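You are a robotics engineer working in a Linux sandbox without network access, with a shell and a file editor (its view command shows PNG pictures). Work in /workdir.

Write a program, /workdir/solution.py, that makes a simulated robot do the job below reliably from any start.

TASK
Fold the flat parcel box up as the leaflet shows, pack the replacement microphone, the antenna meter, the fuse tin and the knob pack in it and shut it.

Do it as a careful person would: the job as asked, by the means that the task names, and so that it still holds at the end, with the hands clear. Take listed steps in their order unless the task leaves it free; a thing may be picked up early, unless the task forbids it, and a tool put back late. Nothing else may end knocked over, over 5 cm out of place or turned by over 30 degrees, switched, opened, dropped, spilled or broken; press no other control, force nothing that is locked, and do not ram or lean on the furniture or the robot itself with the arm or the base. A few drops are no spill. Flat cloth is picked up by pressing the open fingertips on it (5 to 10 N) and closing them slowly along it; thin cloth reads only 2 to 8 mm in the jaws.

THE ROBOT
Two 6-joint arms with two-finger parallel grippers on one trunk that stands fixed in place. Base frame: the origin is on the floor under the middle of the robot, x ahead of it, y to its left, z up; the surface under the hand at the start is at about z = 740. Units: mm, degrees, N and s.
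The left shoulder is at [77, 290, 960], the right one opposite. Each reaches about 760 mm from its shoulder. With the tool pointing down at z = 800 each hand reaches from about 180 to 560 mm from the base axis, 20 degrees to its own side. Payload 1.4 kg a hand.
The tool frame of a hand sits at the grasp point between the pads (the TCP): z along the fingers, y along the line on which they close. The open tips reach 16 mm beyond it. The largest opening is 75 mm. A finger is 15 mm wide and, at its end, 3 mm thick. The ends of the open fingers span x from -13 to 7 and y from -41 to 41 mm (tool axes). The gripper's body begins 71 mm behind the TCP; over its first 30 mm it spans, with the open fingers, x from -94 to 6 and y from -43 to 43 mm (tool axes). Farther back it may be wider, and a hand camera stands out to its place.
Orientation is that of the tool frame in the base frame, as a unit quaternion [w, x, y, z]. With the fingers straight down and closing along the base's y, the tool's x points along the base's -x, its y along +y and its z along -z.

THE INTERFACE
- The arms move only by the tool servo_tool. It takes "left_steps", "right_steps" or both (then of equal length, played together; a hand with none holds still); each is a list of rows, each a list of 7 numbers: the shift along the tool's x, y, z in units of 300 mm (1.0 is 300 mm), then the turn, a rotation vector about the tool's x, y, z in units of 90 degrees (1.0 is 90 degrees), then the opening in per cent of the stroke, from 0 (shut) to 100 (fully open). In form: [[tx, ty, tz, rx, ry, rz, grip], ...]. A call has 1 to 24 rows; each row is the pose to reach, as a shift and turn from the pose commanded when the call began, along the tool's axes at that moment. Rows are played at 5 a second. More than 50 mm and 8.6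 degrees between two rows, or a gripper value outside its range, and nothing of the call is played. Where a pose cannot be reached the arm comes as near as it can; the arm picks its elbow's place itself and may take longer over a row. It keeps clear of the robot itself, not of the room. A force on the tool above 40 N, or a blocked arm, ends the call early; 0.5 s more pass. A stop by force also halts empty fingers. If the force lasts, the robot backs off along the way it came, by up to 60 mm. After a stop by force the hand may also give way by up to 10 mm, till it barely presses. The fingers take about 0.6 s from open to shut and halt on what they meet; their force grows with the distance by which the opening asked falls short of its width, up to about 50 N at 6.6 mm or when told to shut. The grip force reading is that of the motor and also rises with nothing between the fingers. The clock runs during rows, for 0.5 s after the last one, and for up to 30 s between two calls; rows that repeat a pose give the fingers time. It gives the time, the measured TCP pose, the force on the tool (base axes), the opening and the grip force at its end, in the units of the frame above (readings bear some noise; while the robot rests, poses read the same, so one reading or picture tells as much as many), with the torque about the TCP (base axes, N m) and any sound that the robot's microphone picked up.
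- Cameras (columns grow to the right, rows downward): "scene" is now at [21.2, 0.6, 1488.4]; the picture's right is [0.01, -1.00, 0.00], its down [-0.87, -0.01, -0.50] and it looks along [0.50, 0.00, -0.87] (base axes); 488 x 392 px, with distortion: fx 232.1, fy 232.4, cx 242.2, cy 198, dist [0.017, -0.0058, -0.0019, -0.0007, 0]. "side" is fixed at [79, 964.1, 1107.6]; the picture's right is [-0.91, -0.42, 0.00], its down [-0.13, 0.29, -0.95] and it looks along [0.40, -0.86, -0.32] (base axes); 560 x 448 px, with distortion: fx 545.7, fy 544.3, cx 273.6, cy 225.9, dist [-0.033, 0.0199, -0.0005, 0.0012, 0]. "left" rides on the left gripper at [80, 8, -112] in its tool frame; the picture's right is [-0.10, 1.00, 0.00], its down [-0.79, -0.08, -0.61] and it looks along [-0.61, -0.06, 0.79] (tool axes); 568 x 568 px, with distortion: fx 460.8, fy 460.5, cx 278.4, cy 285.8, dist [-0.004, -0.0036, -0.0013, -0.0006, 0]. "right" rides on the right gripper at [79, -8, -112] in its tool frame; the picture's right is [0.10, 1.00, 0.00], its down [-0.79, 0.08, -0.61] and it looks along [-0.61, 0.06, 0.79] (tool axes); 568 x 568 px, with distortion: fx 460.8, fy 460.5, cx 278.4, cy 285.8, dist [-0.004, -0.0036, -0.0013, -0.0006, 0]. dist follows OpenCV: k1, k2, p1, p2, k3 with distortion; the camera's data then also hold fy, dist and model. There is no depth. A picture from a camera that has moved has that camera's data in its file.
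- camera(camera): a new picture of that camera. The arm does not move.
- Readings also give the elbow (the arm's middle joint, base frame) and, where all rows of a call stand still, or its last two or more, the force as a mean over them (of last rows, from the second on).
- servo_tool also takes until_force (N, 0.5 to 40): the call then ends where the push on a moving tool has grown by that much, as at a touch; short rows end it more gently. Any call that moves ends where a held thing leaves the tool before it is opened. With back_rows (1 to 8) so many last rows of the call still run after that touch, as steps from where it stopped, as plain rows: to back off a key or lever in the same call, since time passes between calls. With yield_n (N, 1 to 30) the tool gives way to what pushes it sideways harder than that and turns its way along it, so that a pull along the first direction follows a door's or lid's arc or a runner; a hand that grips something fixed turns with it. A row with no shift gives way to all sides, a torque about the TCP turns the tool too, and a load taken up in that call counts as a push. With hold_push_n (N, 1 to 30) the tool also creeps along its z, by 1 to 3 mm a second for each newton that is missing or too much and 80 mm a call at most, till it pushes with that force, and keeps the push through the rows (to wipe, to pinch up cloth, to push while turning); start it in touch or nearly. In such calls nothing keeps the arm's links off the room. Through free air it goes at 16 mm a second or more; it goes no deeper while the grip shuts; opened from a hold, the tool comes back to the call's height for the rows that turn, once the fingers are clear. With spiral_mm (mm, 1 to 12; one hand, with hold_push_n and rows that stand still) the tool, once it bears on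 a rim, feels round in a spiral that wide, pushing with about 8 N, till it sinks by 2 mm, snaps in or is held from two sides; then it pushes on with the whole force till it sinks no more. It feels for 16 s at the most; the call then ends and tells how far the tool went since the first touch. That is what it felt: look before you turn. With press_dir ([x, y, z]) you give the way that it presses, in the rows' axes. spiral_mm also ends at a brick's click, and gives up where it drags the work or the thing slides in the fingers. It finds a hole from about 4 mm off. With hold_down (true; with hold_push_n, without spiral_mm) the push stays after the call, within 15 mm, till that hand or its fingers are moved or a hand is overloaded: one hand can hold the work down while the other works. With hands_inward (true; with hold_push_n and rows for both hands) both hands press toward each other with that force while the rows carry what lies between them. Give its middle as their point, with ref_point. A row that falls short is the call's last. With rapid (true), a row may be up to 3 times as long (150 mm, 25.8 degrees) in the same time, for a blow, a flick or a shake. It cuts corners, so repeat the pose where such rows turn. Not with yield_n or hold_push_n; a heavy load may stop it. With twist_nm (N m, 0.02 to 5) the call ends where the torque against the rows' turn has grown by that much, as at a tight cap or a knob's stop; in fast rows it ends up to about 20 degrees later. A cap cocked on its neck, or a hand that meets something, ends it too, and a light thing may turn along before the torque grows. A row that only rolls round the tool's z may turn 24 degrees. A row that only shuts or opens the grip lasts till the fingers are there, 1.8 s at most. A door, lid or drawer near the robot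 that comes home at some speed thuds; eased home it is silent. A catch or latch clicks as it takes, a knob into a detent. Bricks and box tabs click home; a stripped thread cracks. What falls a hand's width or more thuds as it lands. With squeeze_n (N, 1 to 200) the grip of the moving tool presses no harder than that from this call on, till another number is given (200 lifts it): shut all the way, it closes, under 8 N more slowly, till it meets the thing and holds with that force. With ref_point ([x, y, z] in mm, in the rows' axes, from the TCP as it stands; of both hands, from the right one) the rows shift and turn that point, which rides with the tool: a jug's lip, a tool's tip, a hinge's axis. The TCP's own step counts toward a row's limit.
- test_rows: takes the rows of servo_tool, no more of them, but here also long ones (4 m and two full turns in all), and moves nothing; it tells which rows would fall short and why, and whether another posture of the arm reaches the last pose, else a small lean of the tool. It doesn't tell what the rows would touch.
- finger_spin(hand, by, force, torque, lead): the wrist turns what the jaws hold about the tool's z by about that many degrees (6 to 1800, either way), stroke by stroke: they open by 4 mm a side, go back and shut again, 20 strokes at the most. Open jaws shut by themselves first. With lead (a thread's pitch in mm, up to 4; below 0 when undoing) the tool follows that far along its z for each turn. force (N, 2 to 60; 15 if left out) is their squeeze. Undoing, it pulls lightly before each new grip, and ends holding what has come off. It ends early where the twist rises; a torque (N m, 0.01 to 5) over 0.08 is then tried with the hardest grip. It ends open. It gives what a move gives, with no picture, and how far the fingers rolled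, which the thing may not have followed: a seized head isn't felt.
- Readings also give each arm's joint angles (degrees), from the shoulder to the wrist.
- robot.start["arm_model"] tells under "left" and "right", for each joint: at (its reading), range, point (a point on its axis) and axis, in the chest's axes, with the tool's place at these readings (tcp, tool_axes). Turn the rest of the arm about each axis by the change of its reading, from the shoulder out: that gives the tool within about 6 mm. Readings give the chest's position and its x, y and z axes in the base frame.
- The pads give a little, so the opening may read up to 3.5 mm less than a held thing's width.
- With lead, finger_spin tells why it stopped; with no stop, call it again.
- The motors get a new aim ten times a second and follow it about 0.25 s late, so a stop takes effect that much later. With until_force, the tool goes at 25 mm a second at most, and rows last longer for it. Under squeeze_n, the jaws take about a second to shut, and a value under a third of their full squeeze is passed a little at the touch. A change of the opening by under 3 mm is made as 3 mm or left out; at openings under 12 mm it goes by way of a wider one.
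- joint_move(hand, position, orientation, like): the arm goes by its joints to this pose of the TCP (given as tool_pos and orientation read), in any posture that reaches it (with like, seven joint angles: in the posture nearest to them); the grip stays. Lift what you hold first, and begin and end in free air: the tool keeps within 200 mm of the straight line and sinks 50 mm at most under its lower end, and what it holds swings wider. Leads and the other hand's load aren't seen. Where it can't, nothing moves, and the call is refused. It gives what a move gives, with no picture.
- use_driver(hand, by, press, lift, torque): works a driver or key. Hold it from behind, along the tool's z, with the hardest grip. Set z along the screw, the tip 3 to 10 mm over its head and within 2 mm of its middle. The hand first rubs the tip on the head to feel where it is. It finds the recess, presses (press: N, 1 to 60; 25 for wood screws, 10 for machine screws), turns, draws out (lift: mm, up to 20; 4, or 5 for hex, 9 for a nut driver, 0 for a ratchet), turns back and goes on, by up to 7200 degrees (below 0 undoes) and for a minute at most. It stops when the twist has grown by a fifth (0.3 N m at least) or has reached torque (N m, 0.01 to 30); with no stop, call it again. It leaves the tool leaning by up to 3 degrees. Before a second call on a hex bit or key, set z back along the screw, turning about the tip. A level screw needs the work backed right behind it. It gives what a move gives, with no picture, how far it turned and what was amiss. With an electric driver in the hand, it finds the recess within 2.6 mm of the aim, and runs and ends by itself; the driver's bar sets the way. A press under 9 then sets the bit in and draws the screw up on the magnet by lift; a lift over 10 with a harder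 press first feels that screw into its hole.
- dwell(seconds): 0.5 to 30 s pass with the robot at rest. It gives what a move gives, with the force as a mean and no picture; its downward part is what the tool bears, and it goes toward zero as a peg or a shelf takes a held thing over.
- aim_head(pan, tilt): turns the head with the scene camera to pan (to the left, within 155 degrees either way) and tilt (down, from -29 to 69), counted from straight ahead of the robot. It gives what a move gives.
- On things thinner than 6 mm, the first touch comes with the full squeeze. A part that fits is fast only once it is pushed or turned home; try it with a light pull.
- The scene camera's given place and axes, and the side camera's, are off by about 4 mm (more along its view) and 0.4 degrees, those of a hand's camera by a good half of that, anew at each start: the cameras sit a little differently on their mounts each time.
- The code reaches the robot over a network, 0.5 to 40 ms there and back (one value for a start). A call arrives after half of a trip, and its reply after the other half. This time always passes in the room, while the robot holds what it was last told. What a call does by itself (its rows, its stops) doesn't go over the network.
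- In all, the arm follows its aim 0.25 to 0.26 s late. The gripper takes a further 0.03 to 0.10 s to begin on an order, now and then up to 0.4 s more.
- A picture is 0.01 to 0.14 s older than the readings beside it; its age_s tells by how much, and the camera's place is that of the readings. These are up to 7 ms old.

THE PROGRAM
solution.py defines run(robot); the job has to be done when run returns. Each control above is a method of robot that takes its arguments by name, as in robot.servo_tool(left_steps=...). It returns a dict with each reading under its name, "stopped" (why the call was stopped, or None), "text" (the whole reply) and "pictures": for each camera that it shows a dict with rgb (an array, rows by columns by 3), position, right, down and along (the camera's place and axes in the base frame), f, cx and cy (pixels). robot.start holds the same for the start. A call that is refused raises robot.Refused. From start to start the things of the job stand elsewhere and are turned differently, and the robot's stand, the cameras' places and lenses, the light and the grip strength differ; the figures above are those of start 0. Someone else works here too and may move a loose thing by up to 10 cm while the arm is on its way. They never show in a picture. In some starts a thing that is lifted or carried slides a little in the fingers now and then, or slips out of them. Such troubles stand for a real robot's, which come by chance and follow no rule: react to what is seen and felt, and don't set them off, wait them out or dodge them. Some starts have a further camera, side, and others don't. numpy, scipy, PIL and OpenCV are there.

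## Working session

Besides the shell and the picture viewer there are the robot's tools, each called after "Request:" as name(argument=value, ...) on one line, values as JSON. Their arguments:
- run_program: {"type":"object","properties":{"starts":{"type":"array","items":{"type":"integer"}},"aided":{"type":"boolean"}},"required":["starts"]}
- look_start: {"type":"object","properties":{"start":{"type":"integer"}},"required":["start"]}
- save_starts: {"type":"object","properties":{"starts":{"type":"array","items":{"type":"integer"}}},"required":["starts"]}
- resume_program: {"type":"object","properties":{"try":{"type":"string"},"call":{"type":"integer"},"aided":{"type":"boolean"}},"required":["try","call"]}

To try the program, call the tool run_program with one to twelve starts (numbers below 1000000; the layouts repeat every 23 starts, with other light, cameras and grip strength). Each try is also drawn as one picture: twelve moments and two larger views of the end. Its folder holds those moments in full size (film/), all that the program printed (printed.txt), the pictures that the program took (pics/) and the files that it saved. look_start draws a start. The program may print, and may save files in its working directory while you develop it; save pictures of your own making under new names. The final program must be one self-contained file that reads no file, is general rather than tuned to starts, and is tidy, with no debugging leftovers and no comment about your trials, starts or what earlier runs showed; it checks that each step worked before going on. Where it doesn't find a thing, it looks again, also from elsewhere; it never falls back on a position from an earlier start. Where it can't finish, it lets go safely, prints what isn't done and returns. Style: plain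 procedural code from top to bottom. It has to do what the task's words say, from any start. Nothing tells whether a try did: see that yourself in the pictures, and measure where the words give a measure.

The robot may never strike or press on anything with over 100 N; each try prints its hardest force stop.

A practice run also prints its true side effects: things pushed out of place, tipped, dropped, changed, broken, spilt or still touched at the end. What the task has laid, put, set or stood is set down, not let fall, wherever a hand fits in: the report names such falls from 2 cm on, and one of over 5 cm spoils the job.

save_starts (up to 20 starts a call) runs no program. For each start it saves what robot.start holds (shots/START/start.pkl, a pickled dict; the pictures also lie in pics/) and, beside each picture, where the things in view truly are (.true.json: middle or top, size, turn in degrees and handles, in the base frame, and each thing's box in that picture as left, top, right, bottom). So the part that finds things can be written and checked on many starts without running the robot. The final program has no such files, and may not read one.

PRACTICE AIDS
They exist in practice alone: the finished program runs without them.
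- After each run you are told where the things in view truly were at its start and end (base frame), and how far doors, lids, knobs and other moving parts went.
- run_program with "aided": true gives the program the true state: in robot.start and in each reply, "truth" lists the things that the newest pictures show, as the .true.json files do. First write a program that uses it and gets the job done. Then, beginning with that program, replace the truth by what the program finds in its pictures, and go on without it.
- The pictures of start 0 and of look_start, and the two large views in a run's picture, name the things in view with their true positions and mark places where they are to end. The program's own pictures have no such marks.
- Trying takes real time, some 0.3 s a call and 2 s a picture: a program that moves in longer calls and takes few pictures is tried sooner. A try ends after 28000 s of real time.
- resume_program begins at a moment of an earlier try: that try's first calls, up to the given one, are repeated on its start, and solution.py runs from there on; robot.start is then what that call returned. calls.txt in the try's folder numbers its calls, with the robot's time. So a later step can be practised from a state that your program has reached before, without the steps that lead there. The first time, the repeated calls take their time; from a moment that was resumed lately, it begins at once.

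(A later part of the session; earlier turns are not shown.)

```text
truly, at the start (base frame, mm): flat parcel box middle [496.0, 167.0, 741.0], turned 7.0 degrees; replacement microphone middle [370.0, -126.0, 752.0], turned 67.0 degrees; flat parcel box inside top [496.0, 169.0, 743.0], turned 7.0 degrees; antenna meter middle [444.0, -260.0, 751.0], turned -22.0 degrees; fuse tin middle [599.0, -144.0, 749.0], turned 44.0 degrees; knob pack middle [346.0, -238.0, 750.0], turned 154.0 degrees; flat parcel box left front ear middle [382.0, 48.0, 741.0], turned to -0.0 degrees (shut 90.0, open 0.0); flat parcel box left side middle [370.0, 152.0, 741.0], turned to 0.0 degrees (shut 90.0, open 0.0); flat parcel box left back ear middle [357.0, 257.0, 741.0], turned to 0.0 degrees (shut 90.0, open 0.0); flat parcel box front wall middle [509.0, 58.0, 741.0], turned to -0.0 degrees (shut 90.0, open 0.0); flat parcel box wall top middle [513.0, 25.0, 741.0], turned to -0.0 degrees (shut 90.0, open 0.0); flat parcel box inner wall middle [517.0, -8.0, 741.0], turned to -0.0 degrees (shut 90.0, open 0.0); flat parcel box back wall middle [483.0, 276.0, 741.0], turned to -0.0 degrees (shut 90.0, open 0.0); flat parcel box left lid wing middle [356.0, 370.0, 741.0], turned to 0.0 degrees (shut 90.0, open 0.0); flat parcel box right front ear middle [635.0, 78.0, 741.0], turned to -0.0 degrees (shut 90.0, open 0.0); flat parcel box right side middle [622.0, 183.0, 741.0], turned to -0.0 degrees (shut 90.0, open 0.0)
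truly, at the end (base frame, mm): flat parcel box middle [395.0, 67.0, 741.0], turned 5.0 degrees; replacement microphone middle [357.0, 43.0, 755.0], turned 94.0 degrees; flat parcel box inside top [394.0, 68.0, 743.0], turned 5.0 degrees; antenna meter middle [437.0, 104.0, 754.0], turned -85.0 degrees; fuse tin middle [341.0, 98.0, 752.0], turned 96.0 degrees; knob pack middle [441.0, 47.0, 753.0], turned 95.0 degrees; flat parcel box left back ear middle [321.0, 136.0, 772.0], turned to 89.6 degrees (shut 90.0, open 0.0); flat parcel box back wall middle [388.0, 147.0, 772.0], turned to 88.0 degrees (shut 90.0, open 0.0); flat parcel box right back ear middle [455.0, 148.0, 772.0], turned to 89.6 degrees (shut 90.0, open 0.0); flat parcel box left lid wing middle [302.0, 62.0, 778.0], turned to 88.4 degrees (shut 90.0, open 0.0); flat parcel box lid middle [394.0, 74.0, 802.0], turned to 92.7 degrees (shut 90.0, open 0.0); flat parcel box left side middle [298.0, 58.0, 772.0], turned to 89.4 degrees (shut 90.0, open 0.0)
truly, parts that move: flat parcel box left front ear turns from 90 (shut) to 0 (open) degrees: -0 at the start, -14 to 151.2 on the way, 89.6 at the end; flat parcel box left side turns from 90 (shut) to 0 (open) degrees: 0 at the start, 0 to 142.9 on the way, 89.4 at the end; flat parcel box left back ear turns from 90 (shut) to 0 (open) degrees: 0 at the start, -14.2 to 152.4 on the way, 89.6 at the end; flat parcel box front wall turns from 90 (shut) to 0 (open) degrees: -0 at the start, -2.3 to 90.7 on the way, 89.6 at the end; flat parcel box wall top turns from 90 (shut) to 0 (open) degrees: -0 at the start, -1.5 to 98.2 on the way, 83.4 at the end; flat parcel box inner wall turns from 90 (shut) to 0 (open) degrees: -0 at the start, -0.7 to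 110 on the way, 95.9 at the end; flat parcel box back wall turns from 90 (shut) to 0 (open) degrees: -0 at the start, -1.7 to 89.1 on the way, 88 at the end; flat parcel box left lid wing turns from 90 (shut) to 0 (open) degrees: 0 at the start, -0.2 to 153.3 on the way, 88.4 at the end

start 418: the program ran to its end; ended at 1341 s after 877 calls; force stops 0; side effects: none; picture: runs/071_start418/film.png
truly, at the start (base frame, mm): flat parcel box middle [407.0, 180.0, 741.0], turned -13.0 degrees; replacement microphone middle [300.0, -181.0, 752.0], turned -126.0 degrees; flat parcel box inside top [407.0, 182.0, 743.0], turned -13.0 degrees; antenna meter middle [312.0, -282.0, 751.0], turned 77.0 degrees; fuse tin middle [409.0, -209.0, 749.0], turned 101.0 degrees; knob pack middle [512.0, -138.0, 750.0], turned 149.0 degrees; flat parcel box left front ear middle [259.0, 106.0, 741.0], turned to -0.0 degrees (shut 90.0, open 0.0); flat parcel box front wall middle [382.0, 73.0, 741.0], turned to -0.0 degrees (shut 90.0, open 0.0); flat parcel box left side middle [283.0, 208.0, 741.0], turned to 0.0 degrees (shut 90.0, open 0.0); flat parcel box wall top middle [374.0, 40.0, 741.0], turned to -0.0 degrees (shut 90.0, open 0.0); flat parcel box inner wall middle [367.0, 7.0, 741.0], turned to -0.0 degrees (shut 90.0, open 0.0); flat parcel box left back ear middle [306.0, 311.0, 741.0], turned to 0.0 degrees (shut 90.0, open 0.0); flat parcel box back wall middle [431.0, 287.0, 741.0], turned to -0.0 degrees (shut 90.0, open 0.0); flat parcel box right front ear middle [507.0, 49.0, 741.0], turned to -0.0 degrees (shut 90.0, open 0.0); flat parcel box right side middle [530.0, 151.0, 741.0], turned to -0.0 degrees (shut 90.0, open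 0.0); flat parcel box right back ear middle [554.0, 254.0, 741.0], turned to 0.0 degrees (shut 90.0, open 0.0)
truly, at the end (base frame, mm): flat parcel box middle [393.0, 67.0, 741.0], turned 5.0 degrees; replacement microphone middle [354.0, 43.0, 755.0], turned -85.0 degrees; flat parcel box inside top [393.0, 69.0, 743.0], turned 5.0 degrees; antenna meter middle [433.0, 100.0, 754.0], turned 94.0 degrees; fuse tin middle [341.0, 99.0, 752.0], turned 95.0 degrees; knob pack middle [438.0, 46.0, 753.0], turned 95.0 degrees; flat parcel box left back ear middle [319.0, 137.0, 772.0], turned to 89.7 degrees (shut 90.0, open 0.0); flat parcel box back wall middle [386.0, 147.0, 772.0], turned to 88.0 degrees (shut 90.0, open 0.0); flat parcel box right back ear middle [453.0, 149.0, 772.0], turned to 89.7 degrees (shut 90.0, open 0.0); flat parcel box left lid wing middle [300.0, 63.0, 778.0], turned to 88.9 degrees (shut 90.0, open 0.0); flat parcel box lid middle [392.0, 74.0, 802.0], turned to 92.7 degrees (shut 90.0, open 0.0); flat parcel box left side middle [296.0, 59.0, 772.0], turned to 89.4 degrees (shut 90.0, open 0.0)
truly, parts that move: flat parcel box left front ear turns from 90 (shut) to 0 (open) degrees: -0 at the start, -18.9 to 151.8 on the way, 89.6 at the end; flat parcel box front wall turns from 90 (shut) to 0 (open) degrees: -0 at the start, -2.4 to 90.6 on the way, 89.6 at the end; flat parcel box left side turns from 90 (shut) to 0 (open) degrees: 0 at the start, 0 to 144.8 on the way, 89.4 at the end; flat parcel box wall top turns from 90 (shut) to 0 (open) degrees: -0 at the start, -0.9 to 102.4 on the way, 84.2 at the end; flat parcel box inner wall turns from 90 (shut) to 0 (open) degrees: -0 at the start, -1 to 108.1 on the way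, 95.1 at the end; flat parcel box left back ear turns from 90 (shut) to 0 (open) degrees: 0 at the start, -19.1 to 151.3 on the way, 89.7 at the end; flat parcel box back wall turns from 90 (shut) to 0 (open) degrees: -0 at the start, -1.7 to 88.3 on the way, 88 at the end; flat parcel box right front ear turns from 90 (shut) to 0 (open) degrees: -0 at the start, -17.3 to 151.5 on the way, 89.6 at the end

start 421: the program ran to its end; ended at 1449 s after 975 calls; force stops 0; side effects: none; picture: runs/071_start421/film.png
truly, at the start (base frame, mm): flat parcel box middle [440.0, 136.0, 741.0], turned 7.0 degrees; replacement microphone middle [419.0, -250.0, 752.0], turned -96.0 degrees; flat parcel box inside top [440.0, 138.0, 743.0], turned 7.0 degrees; antenna meter middle [541.0, -155.0, 751.0], turned 112.0 degrees; fuse tin middle [448.0, -146.0, 749.0], turned 87.0 degrees; knob pack middle [325.0, -83.0, 750.0], turned -172.0 degrees; flat parcel box left side middle [314.0, 121.0, 741.0], turned to 0.0 degrees (shut 90.0, open 0.0); flat parcel box left back ear middle [302.0, 226.0, 741.0], turned to 0.0 degrees (shut 90.0, open 0.0); flat parcel box left front ear middle [326.0, 17.0, 741.0], turned to -0.0 degrees (shut 90.0, open 0.0); flat parcel box back wall middle [427.0, 245.0, 741.0], turned to -0.0 degrees (shut 90.0, open 0.0); flat parcel box front wall middle [453.0, 27.0, 741.0], turned to -0.0 degrees (shut 90.0, open 0.0); flat parcel box wall top middle [457.0, -7.0, 741.0], turned to -0.0 degrees (shut 90.0, open 0.0); flat parcel box left lid wing middle [300.0, 339.0, 741.0], turned to 0.0 degrees (shut 90.0, open 0.0); flat parcel box inner wall middle [461.0, -40.0, 741.0], turned to -0.0 degrees (shut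 90.0, open 0.0); flat parcel box lid middle [415.0, 349.0, 741.0], turned to 0.0 degrees (shut 90.0, open 0.0); flat parcel box right side middle [566.0, 151.0, 741.0], turned to -0.0 degrees (shut 90.0, open 0.0)
truly, at the end (base frame, mm): flat parcel box middle [395.0, 71.0, 741.0], turned 4.0 degrees; replacement microphone middle [360.0, 50.0, 755.0], turned -87.0 degrees; flat parcel box inside top [395.0, 73.0, 743.0], turned 4.0 degrees; antenna meter middle [433.0, 107.0, 754.0], turned 95.0 degrees; fuse tin middle [346.0, 104.0, 752.0], turned 94.0 degrees; knob pack middle [443.0, 54.0, 753.0], turned 93.0 degrees; flat parcel box left back ear middle [323.0, 143.0, 772.0], turned to 89.6 degrees (shut 90.0, open 0.0); flat parcel box back wall middle [390.0, 150.0, 772.0], turned to 89.9 degrees (shut 90.0, open 0.0); flat parcel box right back ear middle [457.0, 152.0, 772.0], turned to 89.6 degrees (shut 90.0, open 0.0); flat parcel box left lid wing middle [303.0, 67.0, 777.0], turned to 88.3 degrees (shut 90.0, open 0.0); flat parcel box left side middle [299.0, 65.0, 772.0], turned to 89.4 degrees (shut 90.0, open 0.0); flat parcel box lid middle [395.0, 76.0, 800.0], turned to 91.6 degrees (shut 90.0, open 0.0)
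truly, parts that move: flat parcel box left side turns from 90 (shut) to 0 (open) degrees: 0 at the start, 0 to 144.9 on the way, 89.4 at the end; flat parcel box left back ear turns from 90 (shut) to 0 (open) degrees: 0 at the start, -19.6 to 151.4 on the way, 89.6 at the end; flat parcel box left front ear turns from 90 (shut) to 0 (open) degrees: -0 at the start, -19.3 to 151.4 on the way, 89.6 at the end; flat parcel box back wall turns from 90 (shut) to 0 (open) degrees: -0 at the start, -1.3 to 90.4 on the way, 89.9 at the end; flat parcel box front wall turns from 90 (shut) to 0 (open) degrees: -0 at the start, -1.8 to 90.5 on the way, 89.6 at the end; flat parcel box wall top turns from 90 (shut) to 0 (open) degrees: -0 at the start, -0.2 to 98.2 on the way, 81.5 at the end; flat parcel box left lid wing turns from 90 (shut) to 0 (open) degrees: 0 at the start, -0.3 to 152.9 on the way, 88.3 at the end; flat parcel box inner wall turns from 90 (shut) to 0 (open) degrees: -0 at the start, -0.1 to 109.4 on the way, 97.8 at the end
```

```bash
cd /workdir && for d in runs/071_*; do echo "$d: $(cat $d/printed.txt | head -3) $(cmp $d/solution.py solution.py)"; done; python ends2.py 071; cat ends2.py
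```

```text
runs/071_start400:  
runs/071_start402:  
runs/071_start404:  
runs/071_start406:  
runs/071_start408:  
runs/071_start410:  
runs/071_start412:  
runs/071_start414:  
runs/071_start416:  
runs/071_start418:  
runs/071_start421:  
runs/071_start427:  
import sys, glob, json, numpy as np, cv2
tiles=[]
for d in sorted(glob.glob('runs/%s_start*'%sys.argv[1]),key=lambda d:int(d.split('start')[1])):
    f=sorted(glob.glob(d+'/film/*.png'))[-1]; im=cv2.imread(f)
    b=im.astype(float); m=((b[...,2]-b[...,0])/(b.mean(-1)+15)>.4).astype(np.uint8); m[:150]=0; m[260:]=0; m[:,:200]=0; m[:,340:]=0
    n,l,s,c=cv2.connectedComponentsWithStats(m); x,y=c[1+s[1:,4].argmax()]
    t=cv2.resize(cv2.getRectSubPix(im,(84,84),(float(x),float(y))),None,fx=3.5,fy=3.5,interpolation=cv2.INTER_CUBIC)
    cv2.putText(t,d.split('start')[1],(5,20),0,.7,(0,0,255),2); tiles.append(t)
while len(tiles)%4: tiles.append(0*tiles[0])
cv2.imwrite('v/a.png',np.vstack([np.hstack(tiles[i:i+4]) for i in range(0,len(tiles),4)]))
```

View /workdir/v/a.png

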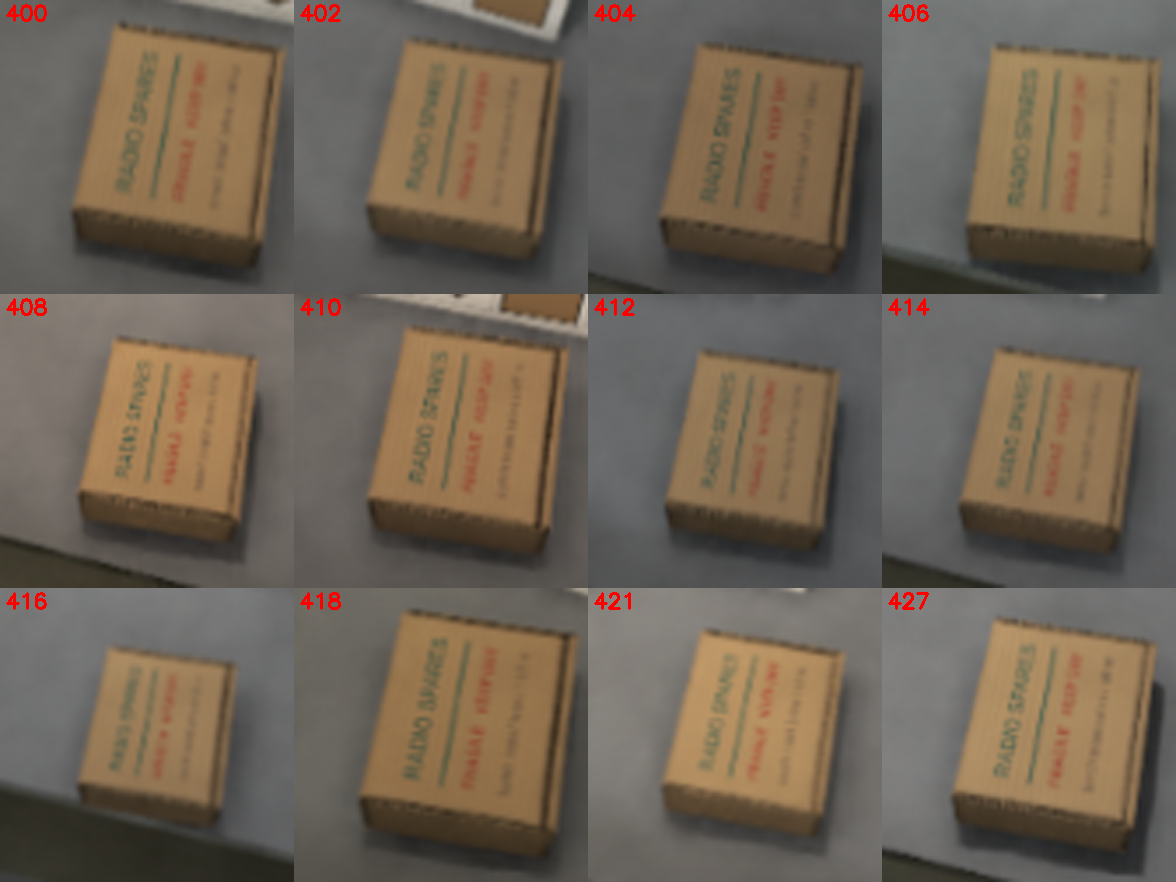

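Request:
run_program(starts=[401,403,405,407,409,411,413,415,417,419,420,422], aided=false)

```text
start 401: the program ran to its end; ended at 1372 s after 886 calls; force stops 1, the hardest at 40 N; side effects: none; picture: runs/072_start401/film.png
truly, at the start (base frame, mm): flat parcel box middle [393.0, 198.0, 741.0], turned 11.0 degrees; replacement microphone middle [582.0, -169.0, 752.0], turned 170.0 degrees; flat parcel box inside top [393.0, 200.0, 743.0], turned 11.0 degrees; antenna meter middle [353.0, -225.0, 751.0], turned 90.0 degrees; fuse tin middle [458.0, -130.0, 749.0], turned 138.0 degrees; knob pack middle [464.0, -236.0, 750.0], turned 13.0 degrees; flat parcel box left front ear middle [289.0, 71.0, 741.0], turned to -0.0 degrees (shut 90.0, open 0.0); flat parcel box front wall middle [414.0, 91.0, 741.0], turned to -0.0 degrees (shut 90.0, open 0.0); flat parcel box wall top middle [421.0, 57.0, 741.0], turned to -0.0 degrees (shut 90.0, open 0.0); flat parcel box left side middle [269.0, 174.0, 741.0], turned to -0.0 degrees (shut 90.0, open 0.0); flat parcel box inner wall middle [427.0, 25.0, 741.0], turned to -0.0 degrees (shut 90.0, open 0.0); flat parcel box left back ear middle [249.0, 278.0, 741.0], turned to 0.0 degrees (shut 90.0, open 0.0); flat parcel box right front ear middle [538.0, 119.0, 741.0], turned to -0.0 degrees (shut 90.0, open 0.0); flat parcel box back wall middle [373.0, 306.0, 741.0], turned to -0.0 degrees (shut 90.0, open 0.0); flat parcel box right side middle [518.0, 222.0, 741.0], turned to -0.0 degrees (shut 90.0, open 0.0); flat parcel box right back ear middle [498.0, 326.0, 741.0], turned to 0.0 degrees (shut 90.0, open 0.0)
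truly, at the end (base frame, mm): flat parcel box middle [387.0, 69.0, 741.0], turned 5.0 degrees; replacement microphone middle [352.0, 42.0, 755.0], turned 96.0 degrees; flat parcel box inside top [387.0, 70.0, 743.0], turned 5.0 degrees; antenna meter middle [419.0, 104.0, 754.0], turned 94.0 degrees; fuse tin middle [331.0, 94.0, 752.0], turned 95.0 degrees; knob pack middle [437.0, 48.0, 753.0], turned 94.0 degrees; flat parcel box left back ear middle [314.0, 138.0, 772.0], turned to 89.5 degrees (shut 90.0, open 0.0); flat parcel box back wall middle [380.0, 148.0, 772.0], turned to 88.2 degrees (shut 90.0, open 0.0); flat parcel box right back ear middle [448.0, 150.0, 772.0], turned to 89.5 degrees (shut 90.0, open 0.0); flat parcel box left lid wing middle [295.0, 64.0, 776.0], turned to 88.9 degrees (shut 90.0, open 0.0); flat parcel box lid middle [387.0, 75.0, 800.0], turned to 93.8 degrees (shut 90.0, open 0.0); flat parcel box left side middle [291.0, 60.0, 772.0], turned to 89.6 degrees (shut 90.0, open 0.0)
truly, parts that move: flat parcel box left front ear turns from 90 (shut) to 0 (open) degrees: -0 at the start, -16.6 to 152.7 on the way, 89.6 at the end; flat parcel box front wall turns from 90 (shut) to 0 (open) degrees: -0 at the start, -2.9 to 90.7 on the way, 89.6 at the end; flat parcel box wall top turns from 90 (shut) to 0 (open) degrees: -0 at the start, -0.3 to 104.1 on the way, 83.1 at the end; flat parcel box left side turns from 90 (shut) to 0 (open) degrees: -0 at the start, -0 to 143.8 on the way, 89.6 at the end; flat parcel box inner wall turns from 90 (shut) to 0 (open) degrees: -0 at the start, -0.1 to 108.7 on the way, 96.2 at the end; flat parcel box left back ear turns from 90 (shut) to 0 (open) degrees: 0 at the start, -16.8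 to 151.5 on the way, 89.5 at the end; flat parcel box right front ear turns from 90 (shut) to 0 (open) degrees: -0 at the start, -17.1 to 150.5 on the way, 89.6 at the end; flat parcel box back wall turns from 90 (shut) to 0 (open) degrees: -0 at the start, -1.6 to 90.4 on the way, 88.2 at the end

start 403: the program ran to its end; ended at 1578 s after 1071 calls; force stops 0; side effects: none; picture: runs/072_start403/film.png
truly, at the start (base frame, mm): flat parcel box middle [361.0, 145.0, 741.0], turned 7.0 degrees; replacement microphone middle [268.0, -166.0, 752.0], turned -169.0 degrees; flat parcel box inside top [361.0, 146.0, 743.0], turned 7.0 degrees; antenna meter middle [364.0, -201.0, 751.0], turned 177.0 degrees; fuse tin middle [603.0, -184.0, 749.0], turned 133.0 degrees; knob pack middle [491.0, -188.0, 750.0], turned 86.0 degrees; flat parcel box left side middle [235.0, 128.0, 741.0], turned to 0.0 degrees (shut 90.0, open 0.0); flat parcel box front wall middle [376.0, 36.0, 741.0], turned to -0.0 degrees (shut 90.0, open 0.0); flat parcel box left front ear middle [249.0, 24.0, 741.0], turned to -0.0 degrees (shut 90.0, open 0.0); flat parcel box wall top middle [380.0, 2.0, 741.0], turned to -0.0 degrees (shut 90.0, open 0.0); flat parcel box back wall middle [347.0, 253.0, 741.0], turned to -0.0 degrees (shut 90.0, open 0.0); flat parcel box left back ear middle [222.0, 232.0, 741.0], turned to 0.0 degrees (shut 90.0, open 0.0); flat parcel box inner wall middle [384.0, -31.0, 741.0], turned to -0.0 degrees (shut 90.0, open 0.0); flat parcel box right side middle [487.0, 161.0, 741.0], turned to -0.0 degrees (shut 90.0, open 0.0); flat parcel box right front ear middle [501.0, 57.0, 741.0], turned to -0.0 degrees (shut 90.0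, open 0.0); flat parcel box right back ear middle [474.0, 265.0, 741.0], turned to 0.0 degrees (shut 90.0, open 0.0)
truly, at the end (base frame, mm): flat parcel box middle [390.0, 74.0, 741.0], turned 4.0 degrees; replacement microphone middle [354.0, 50.0, 755.0], turned 94.0 degrees; flat parcel box inside top [390.0, 75.0, 743.0], turned 4.0 degrees; antenna meter middle [422.0, 109.0, 754.0], turned 95.0 degrees; fuse tin middle [332.0, 101.0, 752.0], turned 96.0 degrees; knob pack middle [434.0, 51.0, 753.0], turned 94.0 degrees; flat parcel box left back ear middle [317.0, 144.0, 772.0], turned to 89.6 degrees (shut 90.0, open 0.0); flat parcel box back wall middle [384.0, 152.0, 772.0], turned to 90.0 degrees (shut 90.0, open 0.0); flat parcel box right back ear middle [452.0, 154.0, 772.0], turned to 89.6 degrees (shut 90.0, open 0.0); flat parcel box left lid wing middle [298.0, 69.0, 777.0], turned to 88.8 degrees (shut 90.0, open 0.0); flat parcel box left side middle [294.0, 66.0, 772.0], turned to 89.4 degrees (shut 90.0, open 0.0); flat parcel box lid middle [390.0, 79.0, 800.0], turned to 91.5 degrees (shut 90.0, open 0.0)
truly, parts that move: flat parcel box left side turns from 90 (shut) to 0 (open) degrees: 0 at the start, 0 to 142.9 on the way, 89.4 at the end; flat parcel box front wall turns from 90 (shut) to 0 (open) degrees: -0 at the start, -1.6 to 90.9 on the way, 89.6 at the end; flat parcel box left front ear turns from 90 (shut) to 0 (open) degrees: -0 at the start, -14 to 151.6 on the way, 89.6 at the end; flat parcel box wall top turns from 90 (shut) to 0 (open) degrees: -0 at the start, -0.2 to 102.3 on the way, 81.4 at the end; flat parcel box back wall turns from 90 (shut) to 0 (open) degrees: -0 at the start, -1.9 to 90.4 on the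 way, 90 at the end; flat parcel box left back ear turns from 90 (shut) to 0 (open) degrees: 0 at the start, -14.1 to 151.2 on the way, 89.6 at the end; flat parcel box inner wall turns from 90 (shut) to 0 (open) degrees: -0 at the start, -0.2 to 108.6 on the way, 97.8 at the end; flat parcel box right side turns from 90 (shut) to 0 (open) degrees: -0 at the start, -0 to 141 on the way, 88.8 at the end

start 405: the program ran to its end; ended at 1597 s after 1078 calls; force stops 0; side effects: none; picture: runs/072_start405/film.png
truly, at the start (base frame, mm): flat parcel box middle [488.0, 291.0, 741.0], turned 19.0 degrees; replacement microphone middle [410.0, -54.0, 752.0], turned 62.0 degrees; flat parcel box inside top [488.0, 293.0, 743.0], turned 19.0 degrees; antenna meter middle [684.0, -102.0, 751.0], turned 68.0 degrees; fuse tin middle [649.0, 29.0, 749.0], turned -142.0 degrees; knob pack middle [546.0, 7.0, 750.0], turned -72.0 degrees; flat parcel box left side middle [368.0, 250.0, 741.0], turned to 0.0 degrees (shut 90.0, open 0.0); flat parcel box left front ear middle [402.0, 150.0, 741.0], turned to -0.0 degrees (shut 90.0, open 0.0); flat parcel box left back ear middle [334.0, 349.0, 741.0], turned to 0.0 degrees (shut 90.0, open 0.0); flat parcel box front wall middle [524.0, 187.0, 741.0], turned to -0.0 degrees (shut 90.0, open 0.0); flat parcel box back wall middle [453.0, 395.0, 741.0], turned to -0.0 degrees (shut 90.0, open 0.0); flat parcel box wall top middle [535.0, 155.0, 741.0], turned to -0.0 degrees (shut 90.0, open 0.0); flat parcel box left lid wing middle [308.0, 460.0, 741.0], turned to 0.0 degrees (shut 90.0, open 0.0); flat parcel box inner wall middle [546.0, 124.0, 741.0], turned to -0.0 degrees (shut 90.0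, open 0.0); flat parcel box lid middle [419.0, 494.0, 741.0], turned to 0.0 degrees (shut 90.0, open 0.0); flat parcel box right side middle [609.0, 332.0, 741.0], turned to -0.0 degrees (shut 90.0, open 0.0)
truly, at the end (base frame, mm): flat parcel box middle [390.0, 67.0, 741.0], turned 4.0 degrees; replacement microphone middle [351.0, 42.0, 755.0], turned 95.0 degrees; flat parcel box inside top [390.0, 69.0, 743.0], turned 4.0 degrees; antenna meter middle [426.0, 101.0, 754.0], turned 94.0 degrees; fuse tin middle [344.0, 100.0, 752.0], turned -84.0 degrees; knob pack middle [439.0, 46.0, 753.0], turned -86.0 degrees; flat parcel box left back ear middle [317.0, 137.0, 772.0], turned to 89.6 degrees (shut 90.0, open 0.0); flat parcel box back wall middle [384.0, 146.0, 772.0], turned to 89.7 degrees (shut 90.0, open 0.0); flat parcel box right back ear middle [452.0, 148.0, 772.0], turned to 89.6 degrees (shut 90.0, open 0.0); flat parcel box left lid wing middle [298.0, 62.0, 778.0], turned to 88.8 degrees (shut 90.0, open 0.0); flat parcel box left side middle [293.0, 60.0, 772.0], turned to 89.3 degrees (shut 90.0, open 0.0); flat parcel box lid middle [390.0, 72.0, 801.0], turned to 91.2 degrees (shut 90.0, open 0.0)
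truly, parts that move: flat parcel box left side turns from 90 (shut) to 0 (open) degrees: 0 at the start, 0 to 143.8 on the way, 89.3 at the end; flat parcel box left front ear turns from 90 (shut) to 0 (open) degrees: -0 at the start, -16.5 to 151.7 on the way, 89.6 at the end; flat parcel box left back ear turns from 90 (shut) to 0 (open) degrees: 0 at the start, -16.8 to 151.1 on the way, 89.6 at the end; flat parcel box front wall turns from 90 (shut) to 0 (open) degrees: -0 at the start, -1.6 to 90.6 on the way, 89.6 at the end; flat parcel box back wall turns from 90 (shut) to 0 (open) degrees: -0 at the start, -1.8 to 90.4 on the way, 89.7 at the end; flat parcel box wall top turns from 90 (shut) to 0 (open) degrees: -0 at the start, -0.2 to 98.3 on the way, 84.8 at the end; flat parcel box left lid wing turns from 90 (shut) to 0 (open) degrees: 0 at the start, 0 to 154.2 on the way, 88.8 at the end; flat parcel box inner wall turns from 90 (shut) to 0 (open) degrees: -0 at the start, -0.2 to 110.2 on the way, 94.5 at the end

start 407: the program ran to its end; ended at 1280 s after 830 calls; force stops 0; side effects: none; picture: runs/072_start407/film.png
truly, at the start (base frame, mm): flat parcel box middle [411.0, 192.0, 741.0], turned -37.0 degrees; replacement microphone middle [301.0, -159.0, 752.0], turned -1.0 degrees; flat parcel box inside top [412.0, 194.0, 743.0], turned -37.0 degrees; antenna meter middle [329.0, -287.0, 751.0], turned -22.0 degrees; fuse tin middle [493.0, -176.0, 749.0], turned 46.0 degrees; knob pack middle [393.0, -62.0, 750.0], turned 59.0 degrees; flat parcel box front wall middle [345.0, 105.0, 741.0], turned to -0.0 degrees (shut 90.0, open 0.0); flat parcel box wall top middle [325.0, 78.0, 741.0], turned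 to -0.0 degrees (shut 90.0, open 0.0); flat parcel box left front ear middle [246.0, 185.0, 741.0], turned to -0.0 degrees (shut 90.0, open 0.0); flat parcel box inner wall middle [304.0, 51.0, 741.0], turned to -0.0 degrees (shut 90.0, open 0.0); flat parcel box left side middle [310.0, 269.0, 741.0], turned to -0.0 degrees (shut 90.0, open 0.0); flat parcel box right front ear middle [449.0, 32.0, 741.0], turned to -0.0 degrees (shut 90.0, open 0.0); flat parcel box right side middle [513.0, 116.0, 741.0], turned to -0.0 degrees (shut 90.0, open 0.0); flat parcel box back wall middle [477.0, 280.0, 741.0], turned to -0.0 degrees (shut 90.0, open 0.0); flat parcel box left back ear middle [373.0, 353.0, 741.0], turned to 0.0 degrees (shut 90.0, open 0.0); flat parcel box right back ear middle [576.0, 200.0, 741.0], turned to 0.0 degrees (shut 90.0, open 0.0)
truly, at the end (base frame, mm): flat parcel box middle [401.0, 63.0, 741.0], turned 5.0 degrees; replacement microphone middle [364.0, 38.0, 755.0], turned -82.0 degrees; flat parcel box inside top [401.0, 64.0, 743.0], turned 5.0 degrees; antenna meter middle [443.0, 100.0, 754.0], turned -84.0 degrees; fuse tin middle [353.0, 92.0, 752.0], turned 95.0 degrees; knob pack middle [449.0, 44.0, 753.0], turned 96.0 degrees; flat parcel box left back ear middle [327.0, 132.0, 772.0], turned to 89.6 degrees (shut 90.0, open 0.0); flat parcel box back wall middle [394.0, 141.0, 772.0], turned to 89.9 degrees (shut 90.0, open 0.0); flat parcel box right back ear middle [461.0, 144.0, 772.0], turned to 89.6 degrees (shut 90.0, open 0.0); flat parcel box left lid wing middle [309.0, 56.0, 779.0], turned to 88.3 degrees (shut 90.0, open 0.0); flat parcel box lid middle [401.0, 68.0, 803.0], turned to 89.9 degrees (shut 90.0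, open 0.0)
truly, parts that move: flat parcel box front wall turns from 90 (shut) to 0 (open) degrees: -0 at the start, -1.7 to 90.7 on the way, 89.6 at the end; flat parcel box wall top turns from 90 (shut) to 0 (open) degrees: -0 at the start, -0.2 to 98 on the way, 81.9 at the end; flat parcel box left front ear turns from 90 (shut) to 0 (open) degrees: -0 at the start, -15.2 to 151.5 on the way, 89.6 at the end; flat parcel box inner wall turns from 90 (shut) to 0 (open) degrees: -0 at the start, -0.1 to 111.8 on the way, 97.3 at the end; flat parcel box left side turns from 90 (shut) to 0 (open) degrees: -0 at the start, -0 to 143.5 on the way, 89.2 at the end; flat parcel box right front ear turns from 90 (shut) to 0 (open) degrees: -0 at the start, -16.6 to 148.4 on the way, 89.6 at the end; flat parcel box right side turns from 90 (shut) to 0 (open) degrees: -0 at the start, -0 to 143.8 on the way, 88.9 at the end; flat parcel box back wall turns from 90 (shut) to 0 (open) degrees: -0 at the start, -1.6 to 90.4 on the way, 89.9 at the end

start 409: the program ran to its end; ended at 1538 s after 1001 calls; force stops 0; side effects: none; picture: runs/072_start409/film.png
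truly, at the start (base frame, mm): flat parcel box middle [472.0, 345.0, 741.0], turned -17.0 degrees; replacement microphone middle [359.0, 34.0, 752.0], turned 15.0 degrees; flat parcel box inside top [472.0, 347.0, 743.0], turned -17.0 degrees; antenna meter middle [470.0, -102.0, 751.0], turned -54.0 degrees; fuse tin middle [608.0, 115.0, 749.0], turned 3.0 degrees; knob pack middle [456.0, 4.0, 750.0], turned -49.0 degrees; flat parcel box left front ear middle [320.0, 282.0, 742.0], turned to 0.0 degrees (shut 90.0, open 0.0); flat parcel box left side middle [350.0, 382.0, 742.0], turned to 0.0 degrees (shut 90.0, open 0.0); flat parcel box front wall middle [440.0, 240.0, 741.0], turned to -0.0 degrees (shut 90.0, open 0.0); flat parcel box wall top middle [430.0, 208.0, 741.0], turned to 0.0 degrees (shut 90.0, open 0.0); flat parcel box inner wall middle [420.0, 176.0, 741.0], turned to 0.0 degrees (shut 90.0, open 0.0); flat parcel box left back ear middle [381.0, 483.0, 742.0], turned to 0.0 degrees (shut 90.0, open 0.0); flat parcel box back wall middle [504.0, 450.0, 742.0], turned to 0.0 degrees (shut 90.0, open 0.0); flat parcel box right front ear middle [563.0, 208.0, 742.0], turned to 0.0 degrees (shut 90.0, open 0.0); flat parcel box right side middle [594.0, 308.0, 742.0], turned to 0.0 degrees (shut 90.0, open 0.0); flat parcel box left lid wing middle [425.0, 587.0, 742.0], turned to 0.0 degrees (shut 90.0, open 0.0)
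truly, at the end (base frame, mm): flat parcel box middle [396.0, 67.0, 741.0], turned 5.0 degrees; replacement microphone middle [357.0, 39.0, 755.0], turned -84.0 degrees; flat parcel box inside top [396.0, 69.0, 743.0], turned 5.0 degrees; antenna meter middle [437.0, 101.0, 754.0], turned -86.0 degrees; fuse tin middle [344.0, 97.0, 752.0], turned 95.0 degrees; knob pack middle [441.0, 47.0, 753.0], turned -85.0 degrees; flat parcel box left back ear middle [323.0, 138.0, 772.0], turned to 89.5 degrees (shut 90.0, open 0.0); flat parcel box back wall middle [389.0, 147.0, 772.0], turned to 88.6 degrees (shut 90.0, open 0.0); flat parcel box right back ear middle [457.0, 149.0, 772.0], turned to 89.5 degrees (shut 90.0, open 0.0); flat parcel box left lid wing middle [304.0, 63.0, 779.0], turned to 89.2 degrees (shut 90.0, open 0.0); flat parcel box lid middle [395.0, 74.0, 803.0], turned to 91.3 degrees (shut 90.0, open 0.0); flat parcel box left side middle [299.0, 59.0, 772.0], turned to 89.2 degrees (shut 90.0, open 0.0)
truly, parts that move: flat parcel box left front ear turns from 90 (shut) to 0 (open) degrees: 0 at the start, -15.2 to 151.5 on the way, 89.6 at the end; flat parcel box left side turns from 90 (shut) to 0 (open) degrees: 0 at the start, 0 to 143.4 on the way, 89.2 at the end; flat parcel box front wall turns from 90 (shut) to 0 (open) degrees: -0 at the start, -1.3 to 90.7 on the way, 89.6 at the end; flat parcel box wall top turns from 90 (shut) to 0 (open) degrees: 0 at the start, -0.2 to 106.2 on the way, 83.5 at the end; flat parcel box inner wall turns from 90 (shut) to 0 (open) degrees: 0 at the start, -0.1 to 108.7 on the way, 95.7 at the end; flat parcel box left back ear turns from 90 (shut) to 0 (open) degrees: 0 at the start, -15.4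 to 151.3 on the way, 89.5 at the end; flat parcel box back wall turns from 90 (shut) to 0 (open) degrees: 0 at the start, -1.9 to 90.4 on the way, 88.6 at the end; flat parcel box right front ear turns from 90 (shut) to 0 (open) degrees: 0 at the start, -16.2 to 150.9 on the way, 89.6 at the end

start 411: the program ran to its end; ended at 1459 s after 962 calls; force stops 0; side effects: none; picture: runs/072_start411/film.png
truly, at the start (base frame, mm): flat parcel box middle [494.0, 261.0, 741.0], turned -17.0 degrees; replacement microphone middle [440.0, -13.0, 752.0], turned 81.0 degrees; flat parcel box inside top [494.0, 262.0, 743.0], turned -17.0 degrees; antenna meter middle [474.0, -101.0, 751.0], turned -81.0 degrees; fuse tin middle [622.0, 25.0, 749.0], turned 106.0 degrees; knob pack middle [598.0, -119.0, 750.0], turned 22.0 degrees; flat parcel box left front ear middle [342.0, 197.0, 741.0], turned to -0.0 degrees (shut 90.0, open 0.0); flat parcel box wall top middle [452.0, 123.0, 741.0], turned to -0.0 degrees (shut 90.0, open 0.0); flat parcel box front wall middle [462.0, 156.0, 741.0], turned to -0.0 degrees (shut 90.0, open 0.0); flat parcel box inner wall middle [442.0, 91.0, 741.0], turned to -0.0 degrees (shut 90.0, open 0.0); flat parcel box left side middle [372.0, 298.0, 741.0], turned to 0.0 degrees (shut 90.0, open 0.0); flat parcel box right front ear middle [585.0, 123.0, 741.0], turned to -0.0 degrees (shut 90.0, open 0.0); flat parcel box left back ear middle [403.0, 398.0, 741.0], turned to 0.0 degrees (shut 90.0, open 0.0); flat parcel box right side middle [616.0, 223.0, 741.0], turned to -0.0 degrees (shut 90.0, open 0.0); flat parcel box back wall middle [526.0, 366.0, 741.0], turned to -0.0 degrees (shut 90.0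, open 0.0); flat parcel box right back ear middle [646.0, 324.0, 741.0], turned to 0.0 degrees (shut 90.0, open 0.0)
truly, at the end (base frame, mm): flat parcel box middle [389.0, 62.0, 741.0], turned 5.0 degrees; replacement microphone middle [348.0, 37.0, 755.0], turned 95.0 degrees; flat parcel box inside top [389.0, 64.0, 743.0], turned 5.0 degrees; antenna meter middle [431.0, 97.0, 754.0], turned -86.0 degrees; fuse tin middle [338.0, 97.0, 752.0], turned 97.0 degrees; knob pack middle [442.0, 43.0, 753.0], turned 94.0 degrees; flat parcel box left back ear middle [316.0, 132.0, 772.0], turned to 89.6 degrees (shut 90.0, open 0.0); flat parcel box back wall middle [383.0, 141.0, 772.0], turned to 89.9 degrees (shut 90.0, open 0.0); flat parcel box right back ear middle [450.0, 143.0, 772.0], turned to 89.6 degrees (shut 90.0, open 0.0); flat parcel box left lid wing middle [297.0, 56.0, 779.0], turned to 88.8 degrees (shut 90.0, open 0.0); flat parcel box lid middle [389.0, 67.0, 802.0], turned to 90.3 degrees (shut 90.0, open 0.0); flat parcel box left side middle [293.0, 54.0, 772.0], turned to 89.3 degrees (shut 90.0, open 0.0)
truly, parts that move: flat parcel box left front ear turns from 90 (shut) to 0 (open) degrees: -0 at the start, -17.3 to 151.4 on the way, 89.6 at the end; flat parcel box wall top turns from 90 (shut) to 0 (open) degrees: -0 at the start, -0.2 to 106.5 on the way, 85.3 at the end; flat parcel box front wall turns from 90 (shut) to 0 (open) degrees: -0 at the start, -3.2 to 90.7 on the way, 89.6 at the end; flat parcel box inner wall turns from 90 (shut) to 0 (open) degrees: -0 at the start, -0.1 to 110.4 on the way, 94 at the end; flat parcel box left side turns from 90 (shut) to 0 (open) degrees: 0 at the start, 0 to 144.1 on the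 way, 89.3 at the end; flat parcel box right front ear turns from 90 (shut) to 0 (open) degrees: -0 at the start, -17.6 to 146.4 on the way, 89.6 at the end; flat parcel box left back ear turns from 90 (shut) to 0 (open) degrees: 0 at the start, -17.5 to 150.5 on the way, 89.6 at the end; flat parcel box right side turns from 90 (shut) to 0 (open) degrees: -0 at the start, -0 to 144.2 on the way, 89 at the end

start 413: the program ran to its end; ended at 1588 s after 1053 calls; force stops 1, the hardest at 40 N; side effects: none; picture: runs/072_start413/film.png
truly, at the start (base frame, mm): flat parcel box middle [443.0, 285.0, 741.0], turned 8.0 degrees; replacement microphone middle [441.0, -44.0, 752.0], turned 53.0 degrees; flat parcel box inside top [442.0, 287.0, 743.0], turned 8.0 degrees; antenna meter middle [555.0, -88.0, 751.0], turned 93.0 degrees; fuse tin middle [555.0, 23.0, 749.0], turned -171.0 degrees; knob pack middle [627.0, 59.0, 750.0], turned -15.0 degrees; flat parcel box left front ear middle [331.0, 164.0, 741.0], turned to -0.0 degrees (shut 90.0, open 0.0); flat parcel box left side middle [317.0, 268.0, 741.0], turned to -0.0 degrees (shut 90.0, open 0.0); flat parcel box front wall middle [457.0, 176.0, 741.0], turned to -0.0 degrees (shut 90.0, open 0.0); flat parcel box wall top middle [462.0, 143.0, 741.0], turned to -0.0 degrees (shut 90.0, open 0.0); flat parcel box inner wall middle [466.0, 110.0, 741.0], turned to -0.0 degrees (shut 90.0, open 0.0); flat parcel box left back ear middle [303.0, 373.0, 741.0], turned to 0.0 degrees (shut 90.0, open 0.0); flat parcel box back wall middle [428.0, 394.0, 741.0], turned to -0.0 degrees (shut 90.0, open 0.0); flat parcel box right front ear middle [582.0, 198.0, 741.0], turned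 to -0.0 degrees (shut 90.0, open 0.0); flat parcel box right side middle [569.0, 302.0, 741.0], turned to -0.0 degrees (shut 90.0, open 0.0); flat parcel box left lid wing middle [300.0, 486.0, 741.0], turned to 0.0 degrees (shut 90.0, open 0.0)
truly, at the end (base frame, mm): flat parcel box middle [395.0, 66.0, 741.0], turned 5.0 degrees; replacement microphone middle [357.0, 42.0, 755.0], turned 95.0 degrees; flat parcel box inside top [394.0, 68.0, 743.0], turned 5.0 degrees; antenna meter middle [432.0, 99.0, 754.0], turned 94.0 degrees; fuse tin middle [345.0, 94.0, 752.0], turned 94.0 degrees; knob pack middle [443.0, 45.0, 753.0], turned 96.0 degrees; flat parcel box left back ear middle [321.0, 136.0, 772.0], turned to 89.6 degrees (shut 90.0, open 0.0); flat parcel box back wall middle [388.0, 145.0, 772.0], turned to 89.9 degrees (shut 90.0, open 0.0); flat parcel box right back ear middle [455.0, 147.0, 772.0], turned to 89.6 degrees (shut 90.0, open 0.0); flat parcel box left lid wing middle [302.0, 60.0, 777.0], turned to 89.3 degrees (shut 90.0, open 0.0); flat parcel box lid middle [394.0, 71.0, 800.0], turned to 91.7 degrees (shut 90.0, open 0.0); flat parcel box left side middle [298.0, 58.0, 772.0], turned to 89.4 degrees (shut 90.0, open 0.0)
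truly, parts that move: flat parcel box left front ear turns from 90 (shut) to 0 (open) degrees: -0 at the start, -17 to 151.7 on the way, 89.6 at the end; flat parcel box left side turns from 90 (shut) to 0 (open) degrees: -0 at the start, -0 to 143.9 on the way, 89.4 at the end; flat parcel box front wall turns from 90 (shut) to 0 (open) degrees: -0 at the start, -1.2 to 90.8 on the way, 89.6 at the end; flat parcel box wall top turns from 90 (shut) to 0 (open) degrees: -0 at the start, -0.6 to 108 on the way, 86.1 at the end; flat parcel box inner wall turns from 90 (shut) to 0 (open) degrees: -0 at the start, -0.6 to 108.6 on the way, 93.2 at the end; flat parcel box left back ear turns from 90 (shut) to 0 (open) degrees: 0 at the start, -17.2 to 151.3 on the way, 89.6 at the end; flat parcel box back wall turns from 90 (shut) to 0 (open) degrees: -0 at the start, -1.5 to 90.4 on the way, 89.9 at the end; flat parcel box right front ear turns from 90 (shut) to 0 (open) degrees: -0 at the start, -15 to 151.4 on the way, 89.6 at the end

start 415: the program ran to its end; ended at 1344 s after 892 calls; force stops 0; side effects: none; picture: runs/072_start415/film.png
truly, at the start (base frame, mm): flat parcel box middle [451.0, 212.0, 741.0], turned 4.0 degrees; replacement microphone middle [436.0, -262.0, 752.0], turned 78.0 degrees; flat parcel box inside top [451.0, 214.0, 743.0], turned 4.0 degrees; antenna meter middle [297.0, -62.0, 751.0], turned -165.0 degrees; fuse tin middle [442.0, -186.0, 749.0], turned -76.0 degrees; knob pack middle [541.0, -87.0, 750.0], turned 36.0 degrees; flat parcel box left front ear middle [332.0, 99.0, 741.0], turned to -0.0 degrees (shut 90.0, open 0.0); flat parcel box inner wall middle [463.0, 36.0, 741.0], turned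 to -0.0 degrees (shut 90.0, open 0.0); flat parcel box left side middle [324.0, 204.0, 741.0], turned to 0.0 degrees (shut 90.0, open 0.0); flat parcel box wall top middle [461.0, 69.0, 741.0], turned to -0.0 degrees (shut 90.0, open 0.0); flat parcel box front wall middle [459.0, 103.0, 741.0], turned to -0.0 degrees (shut 90.0, open 0.0); flat parcel box left back ear middle [317.0, 309.0, 741.0], turned to 0.0 degrees (shut 90.0, open 0.0); flat parcel box right front ear middle [585.0, 116.0, 741.0], turned to -0.0 degrees (shut 90.0, open 0.0); flat parcel box back wall middle [444.0, 322.0, 741.0], turned to -0.0 degrees (shut 90.0, open 0.0); flat parcel box right side middle [578.0, 221.0, 741.0], turned to -0.0 degrees (shut 90.0, open 0.0)
truly, at the end (base frame, mm): flat parcel box middle [392.0, 65.0, 741.0], turned 5.0 degrees; replacement microphone middle [353.0, 41.0, 755.0], turned 96.0 degrees; flat parcel box inside top [392.0, 67.0, 743.0], turned 5.0 degrees; antenna meter middle [424.0, 99.0, 754.0], turned 95.0 degrees; fuse tin middle [341.0, 96.0, 752.0], turned -85.0 degrees; knob pack middle [445.0, 47.0, 753.0], turned 96.0 degrees; flat parcel box left back ear middle [319.0, 135.0, 772.0], turned to 89.6 degrees (shut 90.0, open 0.0); flat parcel box back wall middle [385.0, 145.0, 772.0], turned to 88.0 degrees (shut 90.0, open 0.0); flat parcel box right back ear middle [453.0, 147.0, 772.0], turned to 89.6 degrees (shut 90.0, open 0.0); flat parcel box left lid wing middle [300.0, 61.0, 778.0], turned to 88.9 degrees (shut 90.0, open 0.0); flat parcel box lid middle [392.0, 72.0, 801.0], turned to 92.8 degrees (shut 90.0, open 0.0); flat parcel box left side middle [296.0, 56.0, 772.0], turned to 89.4 degrees (shut 90.0, open 0.0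)
truly, parts that move: flat parcel box left front ear turns from 90 (shut) to 0 (open) degrees: -0 at the start, -18.7 to 151.6 on the way, 89.6 at the end; flat parcel box inner wall turns from 90 (shut) to 0 (open) degrees: -0 at the start, -0 to 107.4 on the way, 95.2 at the end; flat parcel box left side turns from 90 (shut) to 0 (open) degrees: 0 at the start, 0 to 144.7 on the way, 89.4 at the end; flat parcel box wall top turns from 90 (shut) to 0 (open) degrees: -0 at the start, -0.3 to 105.9 on the way, 84.1 at the end; flat parcel box front wall turns from 90 (shut) to 0 (open) degrees: -0 at the start, -1.1 to 90.6 on the way, 89.6 at the end; flat parcel box left back ear turns from 90 (shut) to 0 (open) degrees: 0 at the start, -18.9 to 151.2 on the way, 89.6 at the end; flat parcel box right front ear turns from 90 (shut) to 0 (open) degrees: -0 at the start, -15.2 to 151.4 on the way, 89.6 at the end; flat parcel box back wall turns from 90 (shut) to 0 (open) degrees: -0 at the start, -1.8 to 88.3 on the way, 88 at the end

start 417: the program ran to its end; ended at 1556 s after 1035 calls; force stops 0; side effects: none; picture: runs/072_start417/film.png
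truly, at the start (base frame, mm): flat parcel box middle [463.0, 265.0, 741.0], turned 30.0 degrees; replacement microphone middle [578.0, -190.0, 752.0], turned -159.0 degrees; flat parcel box inside top [462.0, 266.0, 743.0], turned 30.0 degrees; antenna meter middle [294.0, 49.0, 751.0], turned -95.0 degrees; fuse tin middle [435.0, -74.0, 749.0], turned -24.0 degrees; knob pack middle [554.0, -66.0, 750.0], turned -92.0 degrees; flat parcel box left side middle [353.0, 202.0, 741.0], turned to 0.0 degrees (shut 90.0, open 0.0); flat parcel box left back ear middle [301.0, 293.0, 741.0], turned to 0.0 degrees (shut 90.0, open 0.0); flat parcel box left front ear middle [405.0, 110.0, 741.0], turned to -0.0 degrees (shut 90.0, open 0.0); flat parcel box back wall middle [409.0, 360.0, 741.0], turned to -0.0 degrees (shut 90.0, open 0.0); flat parcel box front wall middle [518.0, 169.0, 741.0], turned to -0.0 degrees (shut 90.0, open 0.0); flat parcel box left lid wing middle [255.0, 397.0, 741.0], turned to 0.0 degrees (shut 90.0, open 0.0); flat parcel box wall top middle [534.0, 140.0, 741.0], turned to -0.0 degrees (shut 90.0, open 0.0); flat parcel box inner wall middle [551.0, 111.0, 741.0], turned to -0.0 degrees (shut 90.0, open 0.0); flat parcel box lid middle [357.0, 451.0, 741.0], turned to -0.0 degrees (shut 90.0, open 0.0); flat parcel box right side middle [574.0, 328.0, 741.0], turned to -0.0 degrees (shut 90.0, open 0.0)
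truly, at the end (base frame, mm): flat parcel box middle [389.0, 63.0, 741.0], turned 4.0 degrees; replacement microphone middle [348.0, 40.0, 755.0], turned -86.0 degrees; flat parcel box inside top [389.0, 65.0, 743.0], turned 4.0 degrees; antenna meter middle [429.0, 95.0, 754.0], turned -86.0 degrees; fuse tin middle [329.0, 90.0, 752.0], turned -85.0 degrees; knob pack middle [434.0, 44.0, 753.0], turned -86.0 degrees; flat parcel box left back ear middle [316.0, 134.0, 772.0], turned to 89.6 degrees (shut 90.0, open 0.0); flat parcel box back wall middle [383.0, 143.0, 772.0], turned to 87.9 degrees (shut 90.0, open 0.0); flat parcel box right back ear middle [451.0, 143.0, 772.0], turned to 89.6 degrees (shut 90.0, open 0.0); flat parcel box left lid wing middle [297.0, 60.0, 779.0], turned to 88.9 degrees (shut 90.0, open 0.0); flat parcel box lid middle [389.0, 70.0, 802.0], turned to 92.5 degrees (shut 90.0, open 0.0); flat parcel box left side middle [292.0, 56.0, 772.0], turned to 89.3 degrees (shut 90.0, open 0.0)
truly, parts that move: flat parcel box left side turns from 90 (shut) to 0 (open) degrees: 0 at the start, 0 to 143.1 on the way, 89.3 at the end; flat parcel box left back ear turns from 90 (shut) to 0 (open) degrees: 0 at the start, -14.6 to 151.5 on the way, 89.6 at the end; flat parcel box left front ear turns from 90 (shut) to 0 (open) degrees: -0 at the start, -14.4 to 152 on the way, 89.6 at the end; flat parcel box back wall turns from 90 (shut) to 0 (open) degrees: -0 at the start, -1.8 to 89.8 on the way, 87.9 at the end; flat parcel box front wall turns from 90 (shut) to 0 (open) degrees: -0 at the start, -1.5 to 90.6 on the way, 89.6 at the end; flat parcel box left lid wing turns from 90 (shut) to 0 (open) degrees: 0 at the start, 0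 to 153.8 on the way, 88.9 at the end; flat parcel box wall top turns from 90 (shut) to 0 (open) degrees: -0 at the start, -0.2 to 103.9 on the way, 84.3 at the end; flat parcel box inner wall turns from 90 (shut) to 0 (open) degrees: -0 at the start, -0.5 to 109.1 on the way, 95 at the end

start 419: the program ran to its end; ended at 1322 s after 869 calls; force stops 0; side effects: none; picture: runs/072_start419/film.png
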